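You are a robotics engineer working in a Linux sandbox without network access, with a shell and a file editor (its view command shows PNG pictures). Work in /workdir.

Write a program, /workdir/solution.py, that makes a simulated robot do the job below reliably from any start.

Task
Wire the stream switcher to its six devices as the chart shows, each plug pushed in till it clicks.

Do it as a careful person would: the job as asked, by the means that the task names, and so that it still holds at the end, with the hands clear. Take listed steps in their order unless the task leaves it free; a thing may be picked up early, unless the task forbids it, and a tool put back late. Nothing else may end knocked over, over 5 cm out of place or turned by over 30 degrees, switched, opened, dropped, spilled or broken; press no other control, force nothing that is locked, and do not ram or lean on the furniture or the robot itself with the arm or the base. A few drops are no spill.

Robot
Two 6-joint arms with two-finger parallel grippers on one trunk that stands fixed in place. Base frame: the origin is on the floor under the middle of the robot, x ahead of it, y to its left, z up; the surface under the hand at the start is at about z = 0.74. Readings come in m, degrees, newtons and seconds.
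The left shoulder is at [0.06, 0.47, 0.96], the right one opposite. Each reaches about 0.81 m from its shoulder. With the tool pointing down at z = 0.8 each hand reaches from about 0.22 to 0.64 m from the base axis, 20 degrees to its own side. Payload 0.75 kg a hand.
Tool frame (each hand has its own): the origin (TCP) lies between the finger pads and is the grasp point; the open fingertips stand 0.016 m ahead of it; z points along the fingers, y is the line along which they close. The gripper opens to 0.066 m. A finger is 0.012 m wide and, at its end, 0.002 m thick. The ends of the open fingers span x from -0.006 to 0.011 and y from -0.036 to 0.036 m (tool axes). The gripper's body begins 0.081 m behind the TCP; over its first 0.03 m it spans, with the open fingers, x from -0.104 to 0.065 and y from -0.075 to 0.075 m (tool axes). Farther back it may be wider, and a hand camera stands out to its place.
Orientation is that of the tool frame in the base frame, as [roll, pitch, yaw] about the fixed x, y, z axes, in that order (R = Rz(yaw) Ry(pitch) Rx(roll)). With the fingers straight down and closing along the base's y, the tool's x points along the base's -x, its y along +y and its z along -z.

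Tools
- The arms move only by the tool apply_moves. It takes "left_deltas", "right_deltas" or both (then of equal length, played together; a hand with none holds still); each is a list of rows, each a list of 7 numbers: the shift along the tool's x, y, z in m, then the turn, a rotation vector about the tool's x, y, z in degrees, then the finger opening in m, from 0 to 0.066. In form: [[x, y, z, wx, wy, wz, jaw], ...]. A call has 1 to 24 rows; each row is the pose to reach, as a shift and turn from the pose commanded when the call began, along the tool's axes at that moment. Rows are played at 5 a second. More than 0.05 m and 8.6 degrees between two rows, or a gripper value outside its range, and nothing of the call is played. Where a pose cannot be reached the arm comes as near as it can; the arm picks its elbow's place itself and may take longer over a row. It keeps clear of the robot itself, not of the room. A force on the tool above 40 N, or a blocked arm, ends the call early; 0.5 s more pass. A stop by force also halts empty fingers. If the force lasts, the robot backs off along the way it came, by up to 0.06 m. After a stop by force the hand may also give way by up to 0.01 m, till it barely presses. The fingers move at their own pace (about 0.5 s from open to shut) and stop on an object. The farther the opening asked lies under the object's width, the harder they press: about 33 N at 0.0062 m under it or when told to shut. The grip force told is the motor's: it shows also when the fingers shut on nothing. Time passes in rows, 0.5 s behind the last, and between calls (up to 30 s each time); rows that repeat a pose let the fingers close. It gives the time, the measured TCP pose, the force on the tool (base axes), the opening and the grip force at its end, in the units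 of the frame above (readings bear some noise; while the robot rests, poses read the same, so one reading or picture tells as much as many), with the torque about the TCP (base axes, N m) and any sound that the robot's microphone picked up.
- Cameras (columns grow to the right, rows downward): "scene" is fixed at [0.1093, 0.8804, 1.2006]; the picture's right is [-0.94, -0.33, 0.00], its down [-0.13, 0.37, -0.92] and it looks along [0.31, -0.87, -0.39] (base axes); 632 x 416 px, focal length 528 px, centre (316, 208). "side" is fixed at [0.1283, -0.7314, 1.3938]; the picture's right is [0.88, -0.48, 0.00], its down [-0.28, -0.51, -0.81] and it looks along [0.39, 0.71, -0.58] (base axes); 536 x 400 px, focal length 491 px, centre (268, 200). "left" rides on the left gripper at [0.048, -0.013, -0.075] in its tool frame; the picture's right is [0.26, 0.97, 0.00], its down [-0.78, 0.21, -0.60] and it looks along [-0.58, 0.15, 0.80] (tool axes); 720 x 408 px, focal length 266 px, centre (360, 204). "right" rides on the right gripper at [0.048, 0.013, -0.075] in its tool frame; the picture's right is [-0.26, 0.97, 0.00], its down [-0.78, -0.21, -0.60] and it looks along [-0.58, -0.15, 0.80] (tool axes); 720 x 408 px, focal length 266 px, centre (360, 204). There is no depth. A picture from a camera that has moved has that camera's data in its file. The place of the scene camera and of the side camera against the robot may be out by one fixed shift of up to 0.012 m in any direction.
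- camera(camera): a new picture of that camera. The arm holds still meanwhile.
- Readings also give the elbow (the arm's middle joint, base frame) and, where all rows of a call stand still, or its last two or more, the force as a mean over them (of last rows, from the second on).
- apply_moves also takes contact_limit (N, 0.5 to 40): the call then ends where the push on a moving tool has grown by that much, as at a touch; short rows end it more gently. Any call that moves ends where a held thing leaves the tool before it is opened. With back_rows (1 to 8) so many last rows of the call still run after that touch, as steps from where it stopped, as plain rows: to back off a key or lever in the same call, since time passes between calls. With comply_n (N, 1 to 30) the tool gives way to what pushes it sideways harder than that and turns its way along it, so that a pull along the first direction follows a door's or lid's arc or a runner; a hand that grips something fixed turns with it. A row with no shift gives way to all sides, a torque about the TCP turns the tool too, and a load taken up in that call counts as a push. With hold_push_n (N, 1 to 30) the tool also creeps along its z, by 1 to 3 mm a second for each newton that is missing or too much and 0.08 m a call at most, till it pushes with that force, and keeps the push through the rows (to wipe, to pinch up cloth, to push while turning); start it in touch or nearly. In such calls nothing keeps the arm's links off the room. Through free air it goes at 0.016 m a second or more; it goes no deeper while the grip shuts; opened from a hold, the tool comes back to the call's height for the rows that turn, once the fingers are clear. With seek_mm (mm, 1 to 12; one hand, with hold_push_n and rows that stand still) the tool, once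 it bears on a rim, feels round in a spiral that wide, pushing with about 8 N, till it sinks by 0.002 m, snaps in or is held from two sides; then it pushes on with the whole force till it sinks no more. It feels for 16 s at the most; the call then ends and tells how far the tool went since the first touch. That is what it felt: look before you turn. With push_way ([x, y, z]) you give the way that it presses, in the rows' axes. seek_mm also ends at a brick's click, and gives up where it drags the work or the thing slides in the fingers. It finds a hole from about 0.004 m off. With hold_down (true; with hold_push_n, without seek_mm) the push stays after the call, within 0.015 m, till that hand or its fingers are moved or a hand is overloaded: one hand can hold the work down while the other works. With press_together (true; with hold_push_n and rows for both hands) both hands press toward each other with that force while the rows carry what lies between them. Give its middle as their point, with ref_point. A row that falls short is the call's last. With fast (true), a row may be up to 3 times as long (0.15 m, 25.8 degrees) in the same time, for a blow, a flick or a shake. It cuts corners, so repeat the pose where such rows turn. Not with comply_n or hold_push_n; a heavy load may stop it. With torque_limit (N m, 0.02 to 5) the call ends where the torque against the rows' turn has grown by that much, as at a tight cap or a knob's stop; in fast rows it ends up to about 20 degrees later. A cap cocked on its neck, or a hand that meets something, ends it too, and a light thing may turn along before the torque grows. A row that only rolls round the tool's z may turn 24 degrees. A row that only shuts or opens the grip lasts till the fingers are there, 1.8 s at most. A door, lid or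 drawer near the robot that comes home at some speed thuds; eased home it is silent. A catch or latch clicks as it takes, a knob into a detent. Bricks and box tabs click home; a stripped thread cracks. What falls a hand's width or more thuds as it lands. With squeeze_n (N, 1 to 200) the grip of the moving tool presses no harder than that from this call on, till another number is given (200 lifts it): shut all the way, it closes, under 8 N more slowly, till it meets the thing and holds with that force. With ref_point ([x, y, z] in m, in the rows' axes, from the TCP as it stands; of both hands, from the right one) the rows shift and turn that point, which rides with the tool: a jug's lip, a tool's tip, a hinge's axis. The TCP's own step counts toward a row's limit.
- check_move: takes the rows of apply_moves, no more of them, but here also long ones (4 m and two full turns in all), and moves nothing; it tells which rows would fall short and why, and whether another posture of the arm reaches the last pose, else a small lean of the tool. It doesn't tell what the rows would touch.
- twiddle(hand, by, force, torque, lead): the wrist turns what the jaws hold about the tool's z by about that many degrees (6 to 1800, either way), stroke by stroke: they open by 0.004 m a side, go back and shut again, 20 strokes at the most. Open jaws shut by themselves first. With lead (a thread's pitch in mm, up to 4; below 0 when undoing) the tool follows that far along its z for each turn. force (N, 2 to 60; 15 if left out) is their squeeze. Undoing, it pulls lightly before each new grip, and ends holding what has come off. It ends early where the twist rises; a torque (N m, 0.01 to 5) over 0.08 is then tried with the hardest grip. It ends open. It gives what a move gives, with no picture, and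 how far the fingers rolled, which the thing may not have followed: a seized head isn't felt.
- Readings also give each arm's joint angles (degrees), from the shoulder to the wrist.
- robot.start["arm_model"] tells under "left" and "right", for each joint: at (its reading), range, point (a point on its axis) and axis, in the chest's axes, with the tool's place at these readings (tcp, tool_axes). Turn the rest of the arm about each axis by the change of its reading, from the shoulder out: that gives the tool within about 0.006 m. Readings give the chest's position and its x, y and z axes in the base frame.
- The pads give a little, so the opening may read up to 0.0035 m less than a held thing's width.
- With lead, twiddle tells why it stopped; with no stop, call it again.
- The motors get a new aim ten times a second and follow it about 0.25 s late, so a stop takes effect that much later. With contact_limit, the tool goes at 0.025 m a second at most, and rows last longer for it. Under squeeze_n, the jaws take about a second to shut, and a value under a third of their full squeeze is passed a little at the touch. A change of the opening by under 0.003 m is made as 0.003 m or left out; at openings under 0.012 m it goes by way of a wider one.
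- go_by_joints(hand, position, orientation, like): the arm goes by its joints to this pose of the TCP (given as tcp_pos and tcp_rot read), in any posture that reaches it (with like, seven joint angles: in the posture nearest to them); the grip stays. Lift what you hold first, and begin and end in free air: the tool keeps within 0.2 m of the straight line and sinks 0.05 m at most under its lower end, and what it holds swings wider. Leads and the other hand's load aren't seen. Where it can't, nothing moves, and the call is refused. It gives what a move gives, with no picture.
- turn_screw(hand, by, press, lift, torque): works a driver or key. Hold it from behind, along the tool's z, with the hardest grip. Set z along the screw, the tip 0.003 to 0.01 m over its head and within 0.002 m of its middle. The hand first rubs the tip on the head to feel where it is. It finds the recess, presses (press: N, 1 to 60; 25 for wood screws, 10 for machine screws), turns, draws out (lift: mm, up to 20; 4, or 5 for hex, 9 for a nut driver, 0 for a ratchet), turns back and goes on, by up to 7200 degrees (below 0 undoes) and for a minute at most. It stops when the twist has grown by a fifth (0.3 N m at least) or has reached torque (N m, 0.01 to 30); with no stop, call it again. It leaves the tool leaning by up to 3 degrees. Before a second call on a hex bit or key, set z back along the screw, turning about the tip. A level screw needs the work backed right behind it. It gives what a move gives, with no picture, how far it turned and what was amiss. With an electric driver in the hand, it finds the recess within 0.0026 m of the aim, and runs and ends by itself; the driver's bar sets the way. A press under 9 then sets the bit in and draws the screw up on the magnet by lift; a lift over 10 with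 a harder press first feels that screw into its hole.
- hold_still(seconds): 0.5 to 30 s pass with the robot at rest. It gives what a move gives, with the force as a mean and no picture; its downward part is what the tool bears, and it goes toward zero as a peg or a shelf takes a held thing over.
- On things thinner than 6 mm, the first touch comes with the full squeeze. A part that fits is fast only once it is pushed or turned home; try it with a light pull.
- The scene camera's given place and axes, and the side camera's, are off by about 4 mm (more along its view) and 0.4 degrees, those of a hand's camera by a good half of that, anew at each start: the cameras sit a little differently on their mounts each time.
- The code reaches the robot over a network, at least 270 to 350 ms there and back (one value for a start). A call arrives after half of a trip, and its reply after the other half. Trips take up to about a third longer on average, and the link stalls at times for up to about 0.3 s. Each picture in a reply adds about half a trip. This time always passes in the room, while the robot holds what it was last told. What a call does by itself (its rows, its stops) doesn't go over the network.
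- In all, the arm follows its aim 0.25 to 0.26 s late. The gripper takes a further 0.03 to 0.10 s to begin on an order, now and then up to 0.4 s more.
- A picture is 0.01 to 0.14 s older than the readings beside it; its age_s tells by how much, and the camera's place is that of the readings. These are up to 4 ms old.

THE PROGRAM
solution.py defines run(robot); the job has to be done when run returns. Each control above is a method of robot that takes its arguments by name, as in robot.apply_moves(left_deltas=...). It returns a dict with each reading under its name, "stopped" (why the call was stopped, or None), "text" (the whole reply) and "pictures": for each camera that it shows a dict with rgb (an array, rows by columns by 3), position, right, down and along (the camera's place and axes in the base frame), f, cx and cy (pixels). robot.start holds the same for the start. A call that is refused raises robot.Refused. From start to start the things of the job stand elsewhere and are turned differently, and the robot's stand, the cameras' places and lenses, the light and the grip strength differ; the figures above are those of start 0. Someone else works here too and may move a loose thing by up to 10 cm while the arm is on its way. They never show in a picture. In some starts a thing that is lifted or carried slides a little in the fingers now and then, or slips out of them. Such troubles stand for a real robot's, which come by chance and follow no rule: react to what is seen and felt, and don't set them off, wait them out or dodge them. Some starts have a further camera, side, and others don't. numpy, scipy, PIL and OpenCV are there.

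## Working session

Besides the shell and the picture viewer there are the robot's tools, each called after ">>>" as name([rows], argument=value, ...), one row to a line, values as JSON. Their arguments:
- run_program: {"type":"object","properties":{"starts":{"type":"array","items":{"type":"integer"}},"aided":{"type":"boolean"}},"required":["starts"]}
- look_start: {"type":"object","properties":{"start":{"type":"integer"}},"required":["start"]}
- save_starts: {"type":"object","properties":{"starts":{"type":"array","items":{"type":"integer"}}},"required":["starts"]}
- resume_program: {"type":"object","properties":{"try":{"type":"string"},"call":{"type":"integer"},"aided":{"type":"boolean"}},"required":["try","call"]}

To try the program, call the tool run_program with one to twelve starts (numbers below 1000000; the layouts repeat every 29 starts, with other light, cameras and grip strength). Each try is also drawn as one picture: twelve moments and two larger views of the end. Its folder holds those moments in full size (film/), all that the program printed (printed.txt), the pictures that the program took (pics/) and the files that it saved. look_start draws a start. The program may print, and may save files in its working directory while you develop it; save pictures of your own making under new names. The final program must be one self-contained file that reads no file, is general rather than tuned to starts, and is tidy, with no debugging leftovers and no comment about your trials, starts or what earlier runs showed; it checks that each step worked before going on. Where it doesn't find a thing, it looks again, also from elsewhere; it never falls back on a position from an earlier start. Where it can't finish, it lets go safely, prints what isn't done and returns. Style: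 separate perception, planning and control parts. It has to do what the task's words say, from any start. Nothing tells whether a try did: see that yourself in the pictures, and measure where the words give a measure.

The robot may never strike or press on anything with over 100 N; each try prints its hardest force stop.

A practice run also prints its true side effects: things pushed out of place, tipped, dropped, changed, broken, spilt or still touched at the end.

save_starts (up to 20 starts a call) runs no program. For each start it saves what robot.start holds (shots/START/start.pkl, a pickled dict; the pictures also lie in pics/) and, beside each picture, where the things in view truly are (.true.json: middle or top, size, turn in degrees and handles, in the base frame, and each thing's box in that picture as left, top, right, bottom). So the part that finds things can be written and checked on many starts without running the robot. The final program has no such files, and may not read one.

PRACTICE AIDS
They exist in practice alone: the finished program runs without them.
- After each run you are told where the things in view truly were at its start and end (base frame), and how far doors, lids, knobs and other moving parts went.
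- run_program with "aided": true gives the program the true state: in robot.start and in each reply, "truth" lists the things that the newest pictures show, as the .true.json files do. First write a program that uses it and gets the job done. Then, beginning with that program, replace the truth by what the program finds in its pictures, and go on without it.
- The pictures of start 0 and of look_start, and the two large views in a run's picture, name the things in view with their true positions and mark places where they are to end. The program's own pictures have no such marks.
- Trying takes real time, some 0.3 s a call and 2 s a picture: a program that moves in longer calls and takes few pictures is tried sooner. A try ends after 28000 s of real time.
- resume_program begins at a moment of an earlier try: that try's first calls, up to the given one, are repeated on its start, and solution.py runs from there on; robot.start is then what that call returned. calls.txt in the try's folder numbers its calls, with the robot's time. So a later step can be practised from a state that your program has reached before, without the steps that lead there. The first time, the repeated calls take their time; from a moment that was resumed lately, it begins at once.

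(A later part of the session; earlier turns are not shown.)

>>> run_program(starts=[112,70,81,83,58,66,72,73,77,55,56,110], aided=true)

```text
start 112: the program ran to its end; ended at 155 s after 102 calls; force stops 0; side effects: none; picture: runs/023_start112/film.png
truly, at the start (base frame, m): yellow lead middle [0.317, 0.286, 0.744]; yellow plug middle [0.415, 0.365, 0.746], turned -65.0 degrees; yellow plug middle [0.444, 0.302, 0.747], turned -70.0 degrees; red lead middle [0.3, 0.095, 0.743]; red plug middle [0.419, 0.132, 0.746], turned -89.0 degrees; red plug middle [0.42, 0.062, 0.746], turned -89.0 degrees; purple lead middle [0.322, 0.503, 0.743]; purple plug middle [0.455, 0.516, 0.747], turned -99.0 degrees; purple plug middle [0.444, 0.447, 0.747], turned -99.0 degrees; white lead middle [0.334, 0.223, 0.744]; white plug middle [0.451, 0.252, 0.746], turned -90.0 degrees; white plug middle [0.455, 0.183, 0.746], turned -93.0 degrees; blue lead middle [0.31, -0.155, 0.743]; blue plug middle [0.437, -0.145, 0.746], turned -101.0 degrees; blue plug middle [0.423, -0.213, 0.746], turned -101.0 degrees; green lead middle [0.307, -0.049, 0.743]
truly, at the end (base frame, m): yellow lead middle [0.317, 0.286, 0.744]; yellow plug middle [0.415, 0.365, 0.746], turned -65.0 degrees; yellow plug middle [0.444, 0.302, 0.747], turned -70.0 degrees; red lead middle [0.3, 0.095, 0.743]; red plug middle [0.419, 0.132, 0.746], turned -89.0 degrees; red plug middle [0.42, 0.062, 0.746], turned -89.0 degrees; purple lead middle [0.322, 0.503, 0.743]; purple plug middle [0.455, 0.516, 0.747], turned -99.0 degrees; purple plug middle [0.444, 0.447, 0.747], turned -99.0 degrees; white lead middle [0.334, 0.223, 0.744]; white plug middle [0.451, 0.252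, 0.746], turned -90.0 degrees; white plug middle [0.455, 0.183, 0.746], turned -93.0 degrees; blue lead middle [0.276, -0.232, 0.743]; blue plug middle [0.397, -0.256, 0.746], turned -102.0 degrees; blue plug middle [0.387, -0.232, 0.747], turned -83.0 degrees; green lead middle [0.307, -0.049, 0.743]

start 70: the program ran to its end; ended at 130 s after 92 calls; force stops 0; side effects: none; picture: runs/023_start70/film.png
truly, at the start (base frame, m): yellow lead middle [0.312, 0.308, 0.743]; yellow plug middle [0.443, 0.302, 0.746], turned -101.0 degrees; yellow plug middle [0.412, 0.243, 0.746], turned -110.0 degrees; red lead middle [0.3, -0.027, 0.744]; red plug middle [0.421, 0.029, 0.746], turned -78.0 degrees; red plug middle [0.414, -0.045, 0.746], turned -77.0 degrees; purple lead middle [0.3, 0.453, 0.743]; purple plug middle [0.445, 0.432, 0.747], turned -105.0 degrees; purple plug middle [0.397, 0.383, 0.747], turned -106.0 degrees; white lead middle [0.369, 0.168, 0.743]; white plug middle [0.493, 0.158, 0.746], turned -111.0 degrees; white plug middle [0.468, 0.093, 0.746], turned -111.0 degrees; blue lead middle [0.357, -0.284, 0.743]; blue plug middle [0.48, -0.313, 0.746], turned -119.0 degrees; blue plug middle [0.446, -0.374, 0.746], turned -119.0 degrees; green lead middle [0.33, -0.112, 0.744]
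truly, at the end (base frame, m): yellow lead middle [0.312, 0.308, 0.743]; yellow plug middle [0.443, 0.302, 0.746], turned -101.0 degrees; yellow plug middle [0.412, 0.243, 0.746], turned -110.0 degrees; red lead middle [0.3, -0.027, 0.744]; red plug middle [0.421, 0.029, 0.746], turned -78.0 degrees; red plug middle [0.414, -0.045, 0.746], turned -77.0 degrees; purple lead middle [0.3, 0.453, 0.743]; purple plug middle [0.445, 0.432, 0.747], turned -105.0 degrees; purple plug middle [0.397, 0.383, 0.747], turned -106.0 degrees; white lead middle [0.369, 0.168, 0.743]; white plug middle [0.493, 0.158, 0.746], turned -111.0 degrees; white plug middle [0.468, 0.093, 0.746], turned -111.0 degrees; blue lead middle [0.327, -0.32, 0.743]; blue plug middle [0.461, -0.306, 0.746], turned -93.0 degrees; blue plug middle [0.434, -0.368, 0.746], turned -93.0 degrees; green lead middle [0.33, -0.112, 0.744]

start 81: the program ran to its end; ended at 136 s after 94 calls; force stops 0; side effects: none; picture: runs/023_start81/film.png
truly, at the start (base frame, m): yellow lead middle [0.276, 0.179, 0.743]; yellow plug middle [0.359, 0.274, 0.746], turned -57.0 degrees; yellow plug middle [0.398, 0.216, 0.746], turned -57.0 degrees; red lead middle [0.268, -0.069, 0.744]; red plug middle [0.372, 0.001, 0.746], turned -72.0 degrees; red plug middle [0.391, -0.061, 0.746], turned -71.0 degrees; purple lead middle [0.301, 0.5, 0.743]; purple plug middle [0.428, 0.456, 0.747], turned -124.0 degrees; purple plug middle [0.389, 0.398, 0.747], turned -124.0 degrees; white lead middle [0.255, 0.102, 0.745]; white plug middle [0.372, 0.143, 0.747], turned -89.0 degrees; white plug middle [0.377, 0.072, 0.746], turned -86.0 degrees; blue lead middle [0.285, -0.339, 0.743];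 blue plug middle [0.385, -0.26, 0.746], turned -68.0 degrees; blue plug middle [0.411, -0.325, 0.746], turned -68.0 degrees; green lead middle [0.294, -0.145, 0.744]
truly, at the end (base frame, m): yellow lead middle [0.289, 0.173, 0.743]; yellow plug middle [0.37, 0.272, 0.746], turned -55.0 degrees; yellow plug middle [0.401, 0.215, 0.746], turned -42.0 degrees; red lead middle [0.268, -0.069, 0.744]; red plug middle [0.372, 0.001, 0.746], turned -72.0 degrees; red plug middle [0.391, -0.061, 0.746], turned -71.0 degrees; purple lead middle [0.301, 0.5, 0.743]; purple plug middle [0.428, 0.456, 0.747], turned -124.0 degrees; purple plug middle [0.389, 0.398, 0.747], turned -124.0 degrees; white lead middle [0.255, 0.1, 0.744]; white plug middle [0.373, 0.143, 0.746], turned -87.0 degrees; white plug middle [0.377, 0.072, 0.746], turned -86.0 degrees; blue lead middle [0.285, -0.339, 0.743]; blue plug middle [0.385, -0.26, 0.746], turned -68.0 degrees; blue plug middle [0.411, -0.325, 0.746], turned -68.0 degrees; green lead middle [0.294, -0.145, 0.744]

start 83: the program ran to its end; ended at 116 s after 82 calls; force stops 0; side effects: none; picture: runs/023_start83/film.png
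truly, at the start (base frame, m): yellow lead middle [0.317, 0.286, 0.744]; yellow plug middle [0.415, 0.365, 0.746], turned -65.0 degrees; yellow plug middle [0.444, 0.302, 0.747], turned -70.0 degrees; red lead middle [0.3, 0.095, 0.743]; red plug middle [0.419, 0.132, 0.746], turned -89.0 degrees; red plug middle [0.42, 0.062, 0.746], turned -89.0 degrees; purple lead middle [0.322, 0.503, 0.743]; purple plug middle [0.455, 0.516, 0.747], turned -99.0 degrees; purple plug middle [0.444, 0.447, 0.747], turned -99.0 degrees; white lead middle [0.334, 0.223, 0.744]; white plug middle [0.451, 0.252, 0.746], turned -90.0 degrees; white plug middle [0.455, 0.183, 0.746], turned -93.0 degrees; blue lead middle [0.31, -0.155, 0.743]; blue plug middle [0.437, -0.145, 0.746], turned -101.0 degrees; blue plug middle [0.423, -0.213, 0.746], turned -101.0 degrees; green lead middle [0.307, -0.049, 0.743]
truly, at the end (base frame, m): yellow lead middle [0.317, 0.286, 0.744]; yellow plug middle [0.415, 0.365, 0.746], turned -65.0 degrees; yellow plug middle [0.444, 0.302, 0.747], turned -70.0 degrees; red lead middle [0.3, 0.095, 0.743]; red plug middle [0.419, 0.132, 0.746], turned -89.0 degrees; red plug middle [0.42, 0.062, 0.746], turned -89.0 degrees; purple lead middle [0.322, 0.503, 0.743]; purple plug middle [0.455, 0.516, 0.747], turned -99.0 degrees; purple plug middle [0.444, 0.447, 0.747], turned -99.0 degrees; white lead middle [0.334, 0.223, 0.744]; white plug middle [0.451, 0.252, 0.746], turned -90.0 degrees; white plug middle [0.455, 0.183, 0.746], turned -93.0 degrees; blue lead middle [0.31, -0.155, 0.743]; blue plug middle [0.437, -0.145, 0.746], turned -101.0 degrees; blue plug middle [0.423, -0.213, 0.746], turned -101.0 degrees; green lead middle [0.307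, -0.049, 0.743]

start 58: the program ran to its end; ended at 135 s after 92 calls; force stops 0; side effects: none; picture: runs/023_start58/film.png
truly, at the start (base frame, m): yellow lead middle [0.346, 0.283, 0.744]; yellow plug middle [0.47, 0.308, 0.746], turned -94.0 degrees; yellow plug middle [0.465, 0.238, 0.746], turned -94.0 degrees; red lead middle [0.343, -0.02, 0.743]; red plug middle [0.464, 0.012, 0.746], turned -92.0 degrees; red plug middle [0.462, -0.058, 0.746], turned -92.0 degrees; purple lead middle [0.334, 0.357, 0.744]; purple plug middle [0.452, 0.421, 0.747], turned -76.0 degrees; purple plug middle [0.469, 0.353, 0.747], turned -77.0 degrees; white lead middle [0.319, 0.136, 0.743]; white plug middle [0.437, 0.177, 0.746], turned -87.0 degrees; white plug middle [0.441, 0.107, 0.746], turned -87.0 degrees; blue lead middle [0.36, -0.312, 0.743]; blue plug middle [0.485, -0.29, 0.746], turned -96.0 degrees; blue plug middle [0.477, -0.36, 0.746], turned -96.0 degrees; green lead middle [0.388, -0.141, 0.743]
truly, at the end (base frame, m): yellow lead middle [0.346, 0.283, 0.744]; yellow plug middle [0.47, 0.308, 0.746], turned -94.0 degrees; yellow plug middle [0.465, 0.238, 0.746], turned -94.0 degrees; red lead middle [0.343, -0.02, 0.743]; red plug middle [0.464, 0.012, 0.746], turned -92.0 degrees; red plug middle [0.462, -0.058, 0.746], turned -92.0 degrees; purple lead middle [0.334, 0.357, 0.744]; purple plug middle [0.452, 0.421, 0.747], turned -76.0 degrees; purple plug middle [0.469, 0.353, 0.747], turned -77.0 degrees; white lead middle [0.319, 0.136, 0.743]; white plug middle [0.437, 0.177, 0.746], turned -87.0 degrees; white plug middle [0.441, 0.107, 0.746], turned -87.0 degrees; blue lead middle [0.295, -0.381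, 0.744]; blue plug middle [0.418, -0.394, 0.746], turned -102.0 degrees; blue plug middle [0.405, -0.372, 0.747], turned -74.0 degrees; green lead middle [0.388, -0.141, 0.743]

start 66: the program ran to its end; ended at 138 s after 94 calls; force stops 0; side effects: none; picture: runs/023_start66/film.png
truly, at the start (base frame, m): yellow lead middle [0.354, 0.261, 0.744]; yellow plug middle [0.475, 0.296, 0.746], turned -89.0 degrees; yellow plug middle [0.476, 0.227, 0.747], turned -90.0 degrees; red lead middle [0.364, 0.023, 0.743]; red plug middle [0.487, 0.008, 0.746], turned -113.0 degrees; red plug middle [0.46, -0.056, 0.746], turned -113.0 degrees; purple lead middle [0.312, 0.445, 0.743]; purple plug middle [0.446, 0.434, 0.747], turned -110.0 degrees; purple plug middle [0.423, 0.368, 0.747], turned -110.0 degrees; white lead middle [0.357, 0.192, 0.744]; white plug middle [0.478, 0.167, 0.746], turned -118.0 degrees; white plug middle [0.446, 0.105, 0.746], turned -118.0 degrees; blue lead middle [0.351, -0.242, 0.743]; blue plug middle [0.482, -0.253, 0.746], turned -122.0 degrees; blue plug middle [0.445, -0.313, 0.746], turned -122.0 degrees; green lead middle [0.258, -0.162, 0.742]
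truly, at the end (base frame, m): yellow lead middle [0.354, 0.261, 0.744]; yellow plug middle [0.475, 0.296, 0.746], turned -89.0 degrees; yellow plug middle [0.476, 0.227, 0.747], turned -90.0 degrees; red lead middle [0.301, -0.096, 0.744]; red plug middle [0.41, -0.075, 0.746], turned -88.0 degrees; red plug middle [0.405, -0.041, 0.747], turned -61.0 degrees; purple lead middle [0.312, 0.445, 0.743]; purple plug middle [0.446, 0.434, 0.747], turned -110.0 degrees; purple plug middle [0.423, 0.368, 0.747], turned -110.0 degrees; white lead middle [0.357, 0.192, 0.744]; white plug middle [0.478, 0.167, 0.746], turned -118.0 degrees; white plug middle [0.446, 0.105, 0.746], turned -118.0 degrees; blue lead middle [0.351, -0.242, 0.743]; blue plug middle [0.482, -0.253, 0.746], turned -122.0 degrees; blue plug middle [0.445, -0.313, 0.746], turned -122.0 degrees; green lead middle [0.228, -0.175, 0.735]

start 72: the program ran to its end; ended at 157 s after 106 calls; force stops 0; side effects: none; picture: runs/023_start72/film.png
truly, at the start (base frame, m): yellow lead middle [0.385, 0.126, 0.743]; yellow plug middle [0.503, 0.172, 0.746], turned -85.0 degrees; yellow plug middle [0.509, 0.103, 0.746], turned -85.0 degrees; red lead middle [0.313, -0.054, 0.744]; red plug middle [0.428, -0.083, 0.746], turned -119.0 degrees; red plug middle [0.405, -0.143, 0.746], turned -121.0 degrees; purple lead middle [0.36, 0.342, 0.743]; purple plug middle [0.494, 0.351, 0.747], turned -101.0 degrees; purple plug middle [0.48, 0.283, 0.747], turned -101.0 degrees; white lead middle [0.33, 0.027, 0.744]; white plug middle [0.458, 0.052, 0.746], turned -92.0 degrees; white plug middle [0.44, -0.018, 0.746], turned -93.0 degrees; blue lead middle [0.266, -0.384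, 0.742]; blue plug middle [0.393, -0.376, 0.746], turned -102.0 degrees; blue plug middle [0.378, -0.444, 0.746], turned -102.0 degrees; green lead middle [0.306, -0.282, 0.743]
truly, at the end (base frame, m): yellow lead middle [0.385, 0.126, 0.743]; yellow plug middle [0.503, 0.172, 0.746], turned -85.0 degrees; yellow plug middle [0.509, 0.103, 0.746], turned -85.0 degrees; red lead middle [0.308, -0.095, 0.744]; red plug middle [0.446, -0.079, 0.746], turned -91.0 degrees; red plug middle [0.396, -0.151, 0.747], turned -72.0 degrees; purple lead middle [0.36, 0.342, 0.743]; purple plug middle [0.494, 0.351, 0.747], turned -101.0 degrees; purple plug middle [0.48, 0.283, 0.747], turned -101.0 degrees; white lead middle [0.329, -0.011, 0.744]; white plug middle [0.455, 0.049, 0.746], turned -76.0 degrees; white plug middle [0.438, -0.037, 0.746], turned -78.0 degrees; blue lead middle [0.266, -0.384, 0.742]; blue plug middle [0.393, -0.376, 0.746], turned -102.0 degrees; blue plug middle [0.378, -0.444, 0.746], turned -102.0 degrees; green lead middle [0.306, -0.282, 0.743]

start 73: the program ran to its end; ended at 146 s after 99 calls; force stops 0; side effects: none; picture: runs/023_start73/film.png
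truly, at the start (base frame, m): yellow lead middle [0.332, 0.247, 0.743]; yellow plug middle [0.454, 0.278, 0.746], turned -92.0 degrees; yellow plug middle [0.452, 0.208, 0.746], turned -92.0 degrees; red lead middle [0.318, -0.056, 0.744]; red plug middle [0.42, 0.026, 0.746], turned -61.0 degrees; red plug middle [0.438, -0.051, 0.747], turned -67.0 degrees; purple lead middle [0.359, 0.398, 0.743]; purple plug middle [0.494, 0.402, 0.747], turned -103.0 degrees; purple plug middle [0.477, 0.334, 0.747], turned -103.0 degrees; white lead middle [0.328, 0.1, 0.743]; white plug middle [0.442, 0.151, 0.746], turned -82.0 degrees; white plug middle [0.452, 0.082, 0.746], turned -82.0 degrees; blue lead middle [0.309, -0.258, 0.743]; blue plug middle [0.43, -0.286, 0.746], turned -117.0 degrees; blue plug middle [0.404, -0.344, 0.746], turned -119.0 degrees; green lead middle [0.331, -0.127, 0.744]
truly, at the end (base frame, m): yellow lead middle [0.332, 0.247, 0.743]; yellow plug middle [0.454, 0.278, 0.746], turned -92.0 degrees; yellow plug middle [0.452, 0.208, 0.746], turned -92.0 degrees; red lead middle [0.319, -0.071, 0.744]; red plug middle [0.42, 0.026, 0.746], turned -61.0 degrees; red plug middle [0.437, -0.074, 0.746], turned -65.0 degrees; purple lead middle [0.359, 0.398, 0.743]; purple plug middle [0.494, 0.402, 0.747], turned -103.0 degrees; purple plug middle [0.477, 0.334, 0.747], turned -103.0 degrees; white lead middle [0.328, 0.1, 0.743]; white plug middle [0.442, 0.151, 0.746], turned -82.0 degrees; white plug middle [0.452, 0.082, 0.746], turned -82.0 degrees; blue lead middle [0.309, -0.257, 0.743]; blue plug middle [0.429, -0.286, 0.746], turned -119.0 degrees; blue plug middle [0.404, -0.344, 0.746], turned -119.0 degrees; green lead middle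 [0.323, -0.166, 0.745]

start 77: the program ran to its end; ended at 148 s after 101 calls; force stops 0; side effects: none; picture: runs/023_start77/film.png
truly, at the start (base frame, m): yellow lead middle [0.326, 0.274, 0.743]; yellow plug middle [0.452, 0.266, 0.746], turned -110.0 degrees; yellow plug middle [0.428, 0.2, 0.746], turned -110.0 degrees; red lead middle [0.34, -0.095, 0.743]; red plug middle [0.425, -0.005, 0.746], turned -58.0 degrees; red plug middle [0.461, -0.065, 0.746], turned -61.0 degrees; purple lead middle [0.371, 0.43, 0.743]; purple plug middle [0.503, 0.403, 0.747], turned -116.0 degrees; purple plug middle [0.472, 0.341, 0.747], turned -116.0 degrees; white lead middle [0.349, 0.022, 0.743]; white plug middle [0.429, 0.117, 0.746], turned -56.0 degrees; white plug middle [0.469, 0.059, 0.746], turned -57.0 degrees; blue lead middle [0.254, -0.246, 0.742]; blue plug middle [0.381, -0.244, 0.747], turned -104.0 degrees; blue plug middle [0.361, -0.313, 0.746], turned -106.0 degrees; green lead middle [0.37, -0.22, 0.743]
truly, at the end (base frame, m): yellow lead middle [0.324, 0.275, 0.743]; yellow plug middle [0.446, 0.263, 0.746], turned -112.0 degrees; yellow plug middle [0.428, 0.2, 0.746], turned -110.0 degrees; red lead middle [0.34, -0.095, 0.743]; red plug middle [0.425, -0.005, 0.746], turned -58.0 degrees; red plug middle [0.461, -0.065, 0.746], turned -61.0 degrees; purple lead middle [0.336, 0.393, 0.744]; purple plug middle [0.504, 0.398, 0.747], turned -95.0 degrees; purple plug middle [0.401, 0.293, 0.747], turned -112.0 degrees; white lead middle [0.349, 0.022, 0.743]; white plug middle [0.429, 0.117, 0.746], turned -56.0 degrees; white plug middle [0.469, 0.059, 0.746], turned -57.0 degrees; blue lead middle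 [0.254, -0.246, 0.742]; blue plug middle [0.381, -0.244, 0.747], turned -104.0 degrees; blue plug middle [0.361, -0.313, 0.746], turned -106.0 degrees; green lead middle [0.37, -0.22, 0.743]

start 55: the program ran to its end; ended at 131 s after 93 calls; force stops 0; side effects: none; picture: runs/023_start55/film.png
truly, at the start (base frame, m): yellow lead middle [0.322, 0.181, 0.743]; yellow plug middle [0.447, 0.197, 0.746], turned -99.0 degrees; yellow plug middle [0.436, 0.128, 0.746], turned -99.0 degrees; red lead middle [0.328, -0.165, 0.743]; red plug middle [0.44, -0.11, 0.746], turned -80.0 degrees; red plug middle [0.452, -0.18, 0.746], turned -80.0 degrees; purple lead middle [0.347, 0.377, 0.743]; purple plug middle [0.48, 0.357, 0.747], turned -113.0 degrees; purple plug middle [0.452, 0.293, 0.747], turned -113.0 degrees; white lead middle [0.352, 0.036, 0.743]; white plug middle [0.469, 0.079, 0.746], turned -86.0 degrees; white plug middle [0.474, 0.009, 0.746], turned -86.0 degrees; blue lead middle [0.285, -0.389, 0.743]; blue plug middle [0.412, -0.385, 0.746], turned -104.0 degrees; blue plug middle [0.395, -0.453, 0.746], turned -104.0 degrees; green lead middle [0.357, -0.317, 0.743]
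truly, at the end (base frame, m): yellow lead middle [0.322, 0.181, 0.743]; yellow plug middle [0.447, 0.197, 0.746], turned -99.0 degrees; yellow plug middle [0.436, 0.128, 0.746], turned -99.0 degrees; red lead middle [0.328, -0.163, 0.743]; red plug middle [0.44, -0.11, 0.746], turned -80.0 degrees; red plug middle [0.452, -0.18, 0.746], turned -80.0 degrees; purple lead middle [0.347, 0.377, 0.743]; purple plug middle [0.48, 0.357, 0.747], turned -113.0 degrees; purple plug middle [0.452, 0.293, 0.747], turned -113.0 degrees; white lead middle [0.352, 0.036, 0.743]; white plug middle [0.469, 0.079, 0.746], turned -86.0 degrees; white plug middle [0.474, 0.009, 0.746], turned -86.0 degrees; blue lead middle [0.283, -0.404, 0.743]; blue plug middle [0.413, -0.387, 0.746], turned -93.0 degrees; blue plug middle [0.395, -0.453, 0.746], turned -102.0 degrees; green lead middle [0.329, -0.287, 0.743]

start 56: the program ran to its end; ended at 120 s after 84 calls; force stops 0; side effects: none; picture: runs/023_start56/film.png
truly, at the start (base frame, m): yellow lead middle [0.337, 0.223, 0.744]; yellow plug middle [0.436, 0.301, 0.746], turned -66.0 degrees; yellow plug middle [0.464, 0.238, 0.746], turned -69.0 degrees; red lead middle [0.304, 0.003, 0.743]; red plug middle [0.427, 0.024, 0.746], turned -96.0 degrees; red plug middle [0.419, -0.046, 0.746], turned -96.0 degrees; purple lead middle [0.309, 0.331, 0.743]; purple plug middle [0.406, 0.425, 0.747], turned -61.0 degrees; purple plug middle [0.44, 0.363, 0.747], turned -61.0 degrees; white lead middle [0.346, 0.122, 0.743]; white plug middle [0.47, 0.139, 0.746], turned -99.0 degrees; white plug middle [0.459, 0.069, 0.746], turned -99.0 degrees; blue lead middle [0.262, -0.341, 0.742]; blue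 plug middle [0.352, -0.251, 0.746], turned -61.0 degrees; blue plug middle [0.386, -0.312, 0.746], turned -61.0 degrees; green lead middle [0.381, -0.236, 0.743]
truly, at the end (base frame, m): yellow lead middle [0.337, 0.223, 0.744]; yellow plug middle [0.436, 0.301, 0.746], turned -66.0 degrees; yellow plug middle [0.464, 0.238, 0.746], turned -69.0 degrees; red lead middle [0.304, 0.003, 0.743]; red plug middle [0.427, 0.024, 0.746], turned -96.0 degrees; red plug middle [0.419, -0.046, 0.746], turned -96.0 degrees; purple lead middle [0.309, 0.331, 0.743]; purple plug middle [0.406, 0.425, 0.747], turned -61.0 degrees; purple plug middle [0.44, 0.363, 0.747], turned -61.0 degrees; white lead middle [0.336, 0.122, 0.743]; white plug middle [0.47, 0.138, 0.746], turned -99.0 degrees; white plug middle [0.437, 0.076, 0.746], turned -89.0 degrees; blue lead middle [0.262, -0.341, 0.742]; blue plug middle [0.352, -0.251, 0.746], turned -61.0 degrees; blue plug middle [0.386, -0.312, 0.746], turned -61.0 degrees; green lead middle [0.381, -0.236, 0.743]

start 110: the program ran to its end; ended at 137 s after 96 calls; force stops 0; side effects: none; picture: runs/023_start110/film.png
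truly, at the start (base frame, m): yellow lead middle [0.276, 0.179, 0.743]; yellow plug middle [0.359, 0.274, 0.746], turned -57.0 degrees; yellow plug middle [0.398, 0.216, 0.746], turned -57.0 degrees; red lead middle [0.268, -0.069, 0.744]; red plug middle [0.372, 0.001, 0.746], turned -72.0 degrees; red plug middle [0.391, -0.061, 0.746], turned -71.0 degrees; purple lead middle [0.301, 0.5, 0.743]; purple plug middle [0.428, 0.456, 0.747], turned -124.0 degrees; purple plug middle [0.389, 0.398, 0.747], turned -124.0 degrees; white lead middle [0.255, 0.102, 0.745]; white plug middle [0.372, 0.143, 0.747], turned -89.0 degrees; white plug middle [0.377, 0.072, 0.746], turned -86.0 degrees; blue lead middle [0.285, -0.339, 0.743]; blue plug middle [0.385, -0.26, 0.746], turned -68.0 degrees; blue plug middle [0.411, -0.325, 0.746], turned -68.0 degrees; green lead middle [0.294, -0.145, 0.744]
truly, at the end (base frame, m): yellow lead middle [0.276, 0.179, 0.743]; yellow plug middle [0.359, 0.274, 0.746], turned -57.0 degrees; yellow plug middle [0.398, 0.216, 0.746], turned -56.0 degrees; red lead middle [0.268, -0.069, 0.744]; red plug middle [0.372, 0.001, 0.746], turned -72.0 degrees; red plug middle [0.391, -0.061, 0.746], turned -71.0 degrees; purple lead middle [0.301, 0.5, 0.743]; purple plug middle [0.428, 0.456, 0.747], turned -124.0 degrees; purple plug middle [0.389, 0.398, 0.747], turned -124.0 degrees; white lead middle [0.286, 0.161, 0.745]; white plug middle [0.42, 0.137, 0.746], turned -119.0 degrees; white plug middle [0.37, 0.092, 0.746], turned -104.0 degrees; blue lead middle [0.285, -0.339, 0.743]; blue plug middle [0.385, -0.26, 0.746], turned -68.0 degrees; blue plug middle [0.411, -0.325, 0.746], turned -68.0 degrees; green lead middle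 [0.294, -0.145, 0.744]
```

```bash
cd /workdir; ls; ls runs | tail -30; cat dev/mk.sh; wc -l src/*.py; grep -h '^boxes' runs/023_start*/dbg.txt; grep -l EXC runs/023_start*/*.txt
```

```text
__pycache__
dev
old
pics
runs
shots
solution.py
src
start0
view
021_start19
021_start2
021_start23
021_start25
021_start7
021_start8
022_start110
022_start112
022_start55
022_start56
022_start58
022_start66
022_start70
022_start72
022_start73
022_start77
022_start81
022_start83
023_start110
023_start112
023_start55
023_start56
023_start58
023_start66
023_start70
023_start72
023_start73
023_start77
023_start81
023_start83
#!/bin/bash
cd /workdir; cat src/p*.py $1 dev/hooks.py > solution.py; python3 -m py_compile solution.py
   156 src/p1_geometry.py
    86 src/p2_things.py
   186 src/p3_edges.py
   282 src/p4_survey.py
   470 src/p5_plugs.py
   369 src/p6_planning.py
   200 src/p7_arm.py
   349 src/p8_plugging.py
   354 src/p9_job.py
  2452 total
boxes {'switcher': [495.0, 35.0, 3.0], 'camera': [515.0, 326.0, -1.0], 'mic': [519.0, 226.0, -0.0], 'router': [505.0, 439.0, -4.0], 'monitor': [515.0, -170.0, -1.0], 'speaker': [513.0, -280.0, -1.0], 'power': [492.0, -377.0, -0.0]}
boxes {'switcher': [542.0, 144.0, 4.0], 'router': [564.0, 545.0, 1.0], 'camera': [560.0, 439.0, 1.0], 'monitor': [573.0, -57.0, 1.0], 'mic': [567.0, 339.0, 1.0], 'speaker': [574.0, -167.0, 1.0], 'power': [545.0, -260.0, 0.0]}
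boxes {'switcher': [550.0, -63.0, -1.0], 'router': [570.0, 333.0, -1.0], 'camera': [563.0, 227.0, -1.0], 'mic': [551.0, 128.0, -5.0], 'speaker': [548.0, -378.0, -3.0], 'monitor': [563.0, -268.0, -1.0], 'power': [551.0, -475.0, -1.0]}
boxes {'switcher': [552.0, 38.0, -0.0], 'router': [555.0, 445.0, -4.0], 'camera': [564.0, 329.0, -0.0], 'mic': [537.0, 232.0, -4.0], 'monitor': [566.0, -167.0, -0.0], 'speaker': [565.0, -277.0, -0.0], 'power': [528.0, -376.0, -4.0]}
boxes {'switcher': [552.0, 30.0, -1.0], 'router': [562.0, 436.0, -6.0], 'camera': [569.0, 320.0, -1.0], 'mic': [558.0, 219.0, 2.0], 'monitor': [562.0, -176.0, -1.0], 'speaker': [560.0, -286.0, -1.0], 'power': [545.0, -383.0, -5.0]}
boxes {'switcher': [559.0, 38.0, -0.0], 'router': [574.0, 441.0, -3.0], 'camera': [570.0, 328.0, -0.0], 'mic': [560.0, 233.0, -2.0], 'monitor': [573.0, -167.0, -0.0], 'speaker': [572.0, -277.0, -1.0], 'power': [567.0, -366.0, 0.0]}
boxes {'switcher': [548.0, 41.0, -0.0], 'router': [544.0, 439.0, 2.0], 'camera': [558.0, 331.0, 0.0], 'mic': [544.0, 226.0, 2.0], 'monitor': [563.0, -164.0, -0.0], 'speaker': [563.0, -274.0, -0.0], 'power': [546.0, -364.0, -4.0]}
boxes {'switcher': [536.0, -67.0, 2.0], 'router': [564.0, 333.0, -0.0], 'camera': [558.0, 227.0, -0.0], 'mic': [562.0, 124.0, 1.0], 'monitor': [561.0, -269.0, -0.0], 'speaker': [561.0, -379.0, -0.0], 'power': [555.0, -469.0, -0.0]}
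boxes {'switcher': [522.0, 42.0, 0.0], 'router': [562.0, 437.0, -0.0], 'camera': [556.0, 331.0, -0.0], 'mic': [561.0, 231.0, -0.0], 'monitor': [560.0, -165.0, -0.0], 'speaker': [560.0, -275.0, -0.0], 'power': [526.0, -367.0, -0.0]}
boxes {'switcher': [552.0, 42.0, 0.0], 'router': [564.0, 446.0, 1.0], 'mic': [564.0, 232.0, -1.0], 'camera': [561.0, 333.0, 0.0], 'monitor': [568.0, -163.0, 0.0], 'speaker': [568.0, -273.0, 0.0], 'power': [542.0, -370.0, -18.0]}
boxes {'switcher': [495.0, 35.0, 3.0], 'camera': [515.0, 326.0, -0.0], 'mic': [519.0, 226.0, -0.0], 'router': [505.0, 439.0, -4.0], 'monitor': [515.0, -169.0, -1.0], 'speaker': [514.0, -279.0, -1.0], 'power': [493.0, -376.0, -1.0]}
boxes {'switcher': [540.0, 142.0, 4.0], 'router': [564.0, 544.0, 1.0], 'camera': [560.0, 437.0, 1.0], 'mic': [566.0, 337.0, 1.0], 'monitor': [570.0, -59.0, 1.0], 'speaker': [572.0, -169.0, 1.0], 'power': [543.0, -262.0, 0.0]}
```

```bash
cd /workdir; cat dev/ev.sh; cat dev/hooks.py; cat dev/x_swing.py
```

```text
#!/bin/bash
# ev.sh run start... : one-line story of each try
run=$1; shift
for k in "$@"; do r=/workdir/runs/${run}_start$k; echo "--- $k"; grep -E '^== |^!!|pop|STOP' $r/dbg.txt | sed -E 's/ z7[0-9]+ s[0-9.]+//; s/lean[0-9]+ back[0-9]+ gap[0-9]+ pull//; s/^  #([0-9]+).*pop.*/POP\1/; s/^  #([0-9]+).*STOP.*/STOP\1/; s/== #//; s/!! #/!/' | cut -c1-90 | tr '\n' ';'; echo; done

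# ---- dev hooks
import pickle as _pk, traceback as _tb, time as _time
_LOG = []; _N = [0]; _P = [-1]
np.set_printoptions(precision=4, suppress=True, linewidth=200)
_DBG = open('dbg.txt', 'w')
def dbg(*a): print(*a, file=_DBG, flush=True)
def _f(T): return f"{(T[:3,3]*1e3).round(1)}{np.degrees(Rotation.from_matrix(T[:3,:3]).as_euler('xyz')).round(1)}"
def _p(p): return f"{p.colour[0]}({p.pose[0,3]*1e3:.0f},{p.pose[1,3]*1e3:.0f},{np.degrees(heading_of(p.pose)):.0f})"
def _o(o): return f"{(o[:3]*1e3).round(1)}{np.degrees(o[3:]).round(1)}"
def _wrap(owner, name, before=None, after=None):
    old = owner[name] if isinstance(owner, dict) else getattr(owner, name)
    def new(*a, **k):
        if before: before(*a, **k)
        r = old(*a, **k)
        if after: after(r, *a, **k)
        return r
    owner.__setitem__(name, new) if isinstance(owner, dict) else setattr(owner, name, new)
def _sb(self, m): Exception.__init__(self, m); dbg('!!', f'#{_N[0]}', str(m)[:90])
Setback.__init__ = _sb
def _step(job, r): dbg(f"== #{_N[0]} {r.box or ('spot' if r.grip.back else 'drag')} {_p(r.plug)} z{middle_of(r.plug)[2]*1e3:.0f} s{r.plug.share:.2f} {r.grip.hand[0]} lean{np.degrees(r.grip.lean):.0f} back{r.grip.back*1e3:.0f} gap{r.gap*1e3:.0f} pull{r.pull*1e3:.0f} {_p(r.spot) if r.spot else ''}")
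_wrap(Job, 'arm_for', _step)
_wrap(Job, 'work_on', lambda j, c, later: dbg('  map', ' '.join(_p(p) + ('*' if j.table.is_fresh(p) else '') for p in j.table.plugs()), '|', c, ''.join(x[0] for x in later)))
_wrap(Scout, 'search', None, lambda r, s, c, *a: dbg('!!', f'#{_N[0]}', 'search', c, r))
_wrap(Scout, 'look_round', None, lambda r, s: dbg('boxes', {b: (s.survey.part(b) * [1e3, 1e3, 57.3]).round().tolist() for b in s.survey.known}))
_wrap(Plugging, 'line_up', None, lambda r, s, w: dbg(f"   lined h{w[2]*1e3:.1f} {_o(s.offset)}"))
_wrap(Plugging, 'thrust', None, lambda r, s, o, f, *a: dbg(f"    push ff{f} {_o(s.offset)} u{(s.unseen*1e3).round(1)}"))
_wrap(Plugging, 'rock', None, lambda r, s, o, f: dbg(f"    push ff{f} {_o(s.offset)} u{(s.unseen*1e3).round(1)} rock"))
_wrap(Plugging, 'rub', None, lambda r, s, o: dbg(f"    rub {_o(s.offset)} u{(s.unseen*1e3).round(1)}"))
_wrap(Plugging, 'enter', None, lambda r, s, o: dbg(f"   entered {r} {_o(s.offset)} u{(s.unseen*1e3).round(1)}"))
_wrap(Plugging, 'run', None, lambda r, s: s.clicked or dbg('!!', f'#{_N[0]}', 'left in', _o(s.offset)))
_wrap(Handling, 'to_socket', None, lambda r, s, b: r or dbg('!!', f'#{_N[0]}', 'no route', _p(s.plug), len(s.picks)))
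_wrap(Handling, 'aside', None, lambda r, s, *b: r or dbg('!!', f'#{_N[0]}', 'no aside', _p(s.plug)))
_wrap(globals(), 'lies_over', None, lambda r, *a: r and dbg('!!', f'#{_N[0]}', 'lies over'))
_wrap(Scout, 'find_hooks', None, lambda r, s: dbg('!!', f'#{_N[0]}', 'hooks', r))
_wrap(globals(), 'underpasses', None, lambda r, *a: dbg('    under', np.round(r, 3)))
_wrap(globals(), 'hop', lambda t, row, way: dbg('  map', ' '.join(_p(p) for p in row), '| hop', way))
_wrap(Job, 'unhook', None, lambda r, j, a, b: dbg('!!', f'#{_N[0]}', 'unhooked', ' '.join(_p(p) for p in j.table.loose[a] + j.table.loose[b])))
Job.TIME_LIMIT = 2000
_wrap(Job, 'uncover', lambda j, c: dbg('!!', f'#{_N[0]}', 'uncover', c))
_wrap(globals(), 'sight_cord', None, lambda r, a, old, g: dbg('    cord', _p(r), 'from', _p(old)))
def _last(): return [e for e in _LOG if e['kind'] == 'look'][-1]
def _seat(r, S, s, b, c):
    if r[0]: _last()['plugs'].append((c, inverse(S.camera(s)) @ r[0].pose))
    dbg('?? ', f'#{_N[0]}', b[:3], c[0], f"{_o(untwist(inverse(S.socket(b, c)) @ r[0].pose))} s{r[0].share:.2f} seen{r[0].seen:.2f}" if r[0] else 'none', 'OPEN' if r[1] else '')
_wrap(globals(), 'seat_of', None, _seat)
def _sp(p, arm, old): _last()['plugs'].append((p.colour, inverse(_last()['cam']) @ p.pose)); dbg(f"    sight {_f(p.pose)} s{p.share:.2f} seen{p.seen:.2f} b{p.blur:.2f} from {_f(old.pose)}")
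_wrap(globals(), 'sight_plug', None, _sp)
def _gr(p, s, m, t, old): _last()['plugs'].append((p.colour, inverse(m) @ p.pose)); _last()['grasp'] = tuple(old); dbg(f"    grasped {_f(p.pose)} s{p.share:.2f} b{p.blur:.2f} sd{np.sqrt(p.doubt[4,4])/DEG:.1f} from {_f(inverse(t) @ old.pose)}")
_wrap(globals(), 'fit_grasped', None, _gr)
_call = Rig.call; _H = ['left']
def _lcall(self, control, **a):
    _N[0] += 1
    try: r = _call(self, control, **a)
    except self.robot.Refused as e: dbg('!! refused', control, str(e)[:200]); raise
    if control == 'camera':
        _P[0] += 1
        return r
    extra = [l for l in r['text'].split('\n') if not l.startswith(('left_', 'right_', 'chest', 'time', 'left joints allow', 'right joints allow', 'stops so far', 'stopped in'))]
    _LOG.append(dict(kind='call', n=_N[0], control=control, args=a, reply={k: v for k, v in r.items() if k not in ('pictures',)},
                     aim={h: x.aim for h, x in self.arms.items()}, pose={h: x.pose for h, x in self.arms.items()}))
    h = a.get('hand') or ('left' if 'left_deltas' in a else 'right' if 'right_deltas' in a else _H[0]); _H[0] = h
    dbg(f"  #{_N[0]} t{r['time']:.0f} {h[0]}{control[0]} {(self.arms[h].pose[:3, 3]*1e3).round(1)} F{r[h+'_contact_force']} w{r[h+'_gripper_width']*1e3:.1f} {'STOP ' + r['stopped'][15:130] if r['stopped'] else ''} {str(extra)[:200] if extra else ''}")
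    return r
Rig.call = _lcall
_wrap(Arm, 'still_picture', lambda s: _S.__setitem__(0, _P[0]), lambda r, s: _P[0] - _S[0] > 1 and dbg('~~ retaken', _P[0] - _S[0] - 1)); _S = [0]
_look = Arm.look
def _llook(self, *a):
    before = Estimate(*[x.copy() for x in self.rig.survey.estimate]); was = self.grasped
    s = _look(self, *a); S = self.rig.survey; s.n = _N[0]
    _LOG.append(dict(kind='look', pic=_P[0], n=_N[0], hand=s.hand, joints=s.joints, jaw=s.jaw, cam=S.camera(s), mount=S.mount(s.hand), tool=S.tool_in(s), fits=s.fits,
                     boxes={b: S.box(b) for b in S.known}, before=tuple(before), known=list(S.known), filled=set(S.filled), plugs=[], args=a))
    if self.held: _LOG[-1]['plugs'].append((self.held.colour, inverse(S.mount(s.hand)) @ self.held.pose)); _LOG[-1]['held'] = tuple(self.held); _LOG[-1]['was'] = tuple(was)
    dbg(f"  look {s.n}", {k[:3]: round(float(v), 2) for k, v in s.fits.items()}, (S.part(a[0]) * [1e3, 1e3, 57.3]).round(1) if a else '',
        f"held {_f(self.held.pose)} s{self.held.share:.2f} b{self.held.blur:.2f}{' slid' if self.grasped.pose is not was.pose else ''}{' eng' if was.engaged else ''}" if self.held else '')
    return s
Arm.look = _llook
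def _upd(r, self, s):
    e = _last(); e['scan'] = True
    e['plugs'] += [(p.colour, inverse(e['cam']) @ p.pose) for p in self.plugs() if self.is_fresh(p)]
_wrap(Table, 'update', None, _upd)
_run = run
def run(robot):
    t = _time.time()
    try: _run(robot)
    except Exception: dbg(_tb.format_exc()); print("EXC", _tb.format_exc()[-300:])
    finally: _pk.dump(_LOG, open('log.pkl', 'wb')); dbg('real', round(_time.time() - t), 'cpu', round(_time.process_time()), 'calls', _N[0])

def run(robot):
    import os
    k = int(os.getcwd().split('start')[1]); job = Job(robot); T = job.table
    job.scout.look_round()
    colour, heading = [('red', 140), ('green', 150), ('white', -140), ('yellow', -150), ('blue', 125), ('purple', -170)][k % 6]
    for _ in range(4):
        if not job.refresh(T.loose[colour]): break
    plug = T.loose[colour][0]; H = Handling(T, plug); step = None
    for dy in (0, 0.05, -0.05, 0.1, -0.1):
        spot = lying(colour, 0.33, plug.pose[1, 3] + dy + 0.03 * np.sign(heading), heading * DEG)
        step = step or H.to_spot([(0, spot)], [Grip(h, 19 * DEG, 18 * MM) for h in HANDS])
    if not step: return dbg('!! no sabotage')
    job.perform(step)
    for rep in range(3):
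        T.doubt_all(); job.scout.view_table(*step.spot.pose[:2, 3] + [0.04, 0]); job.find(colour)
        for _ in range(4):
            if not job.refresh(T.loose[colour]): break
        plug = max(T.loose[colour], key=lambda p: abs(heading_of(p.pose))); H = Handling(T, plug)
        dbg('!! now', _p(plug), len(H.picks))
        if rep and abs(heading_of(plug.pose)) < 70 * DEG: break
        cord = trace_cord(T, plug)
        if k % 2: cord = [Knot(d, h) for d, h in cord]
        step = H.swing(cord)
        if not step: dbg('!! no swing'); break
        job.perform(step)
    dbg('== #%d end' % _N[0])
```

```bash
cd /workdir; dev/mk.sh; dev/ev.sh 023 55 56 58 66 70 72 73 77 81 83 110 112; grep -h '^real' runs/023_start*/dbg.txt
```

```text
--- 55
62 spot g(471,-276,25) r 0 g(330,-246,150);!! now g(374,-201,95) 32;80 drag g(376,-253,79) r 0 g(376,-253,-16);!! now g(424,-227,36) 16;93 end;
--- 56
63 spot w(485,72,-8) l 0 w(330,42,-140);!67 the plug is not where it was seen;!! now w(481,65,-9) 52;71 drag w(428,72,-1) l 0 w(409,72,8);!! now w(490,135,-8) 45;84 end;
--- 58
61 spot b(486,-371,-8) r 0 b(330,-341,125);!! now b(328,-342,125) 52;79 drag b(359,-385,125) r 0 b(359,-385,0);!! now b(426,-406,-14) 28;92 end;
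--- 66
62 spot r(486,-64,-21) r 0 r(330,-34,140);!! now r(364,-6,112) 44;81 drag r(384,-55,112) r 0 r(384,-55,0);!! now r(429,-34,28) 50;94 end;
--- 70
60 spot b(457,-380,-29) r 0 b(330,-350,125);!70 out of reach;!75 out of reach;!76 out of reach;!77 out of reach;!! now b(492,-317,-13) 48;79 drag b(440,-306,-13) r 0 b(420,-306,0);!! now b(447,-368,-4) 28;92 end;
--- 72
68 spot r(417,-155,-32) r 0 r(330,-125,140);!! now r(392,-108,62) 27;91 drag r(367,-154,62) r 0 r(367,-154,0);!! now r(410,-149,18) 44;106 end;
--- 73
65 spot g(430,-216,-25) r 0 g(330,-186,150);!! now g(402,-188,56) 24;84 drag g(372,-232,56) r 0 g(372,-232,0);!! now g(419,-216,25) 18;99 end;
--- 77
65 spot p(481,342,-26) l 0 p(330,262,-170);!! now p(347,246,-95) 24;86 drag p(349,299,-79) l 0 p(369,299,16);!! now p(411,292,-22) 12;101 end;
--- 81
61 spot y(377,283,35) l 0 y(330,253,-150);!74 out of reach;!! now y(353,299,78) 52;81 drag y(341,248,70) l 0 y(341,248,-8);!! now y(415,223,47) 52;94 end;
--- 83
!! no sabotage;
--- 110
62 spot w(397,70,5) l 0 w(330,40,-140);!! now w(349,37,-84) 30;83 drag w(341,89,-68) l 0 w(341,89,16);!! now w(443,127,-28) 27;96 end;
--- 112
70 spot b(447,-210,-11) r 0 b(330,-180,125);!! now b(332,-178,123) 52;88 drag b(361,-222,123) r 0 b(361,-222,0);!! now b(421,-253,-12) 52;102 end;
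real 172 cpu 13 calls 96
real 178 cpu 14 calls 102
real 158 cpu 13 calls 93
real 136 cpu 12 calls 84
real 164 cpu 12 calls 92
real 178 cpu 12 calls 94
real 148 cpu 13 calls 92
real 193 cpu 15 calls 106
real 188 cpu 14 calls 99
real 181 cpu 12 calls 101
real 163 cpu 13 calls 94
real 116 cpu 9 calls 82
```

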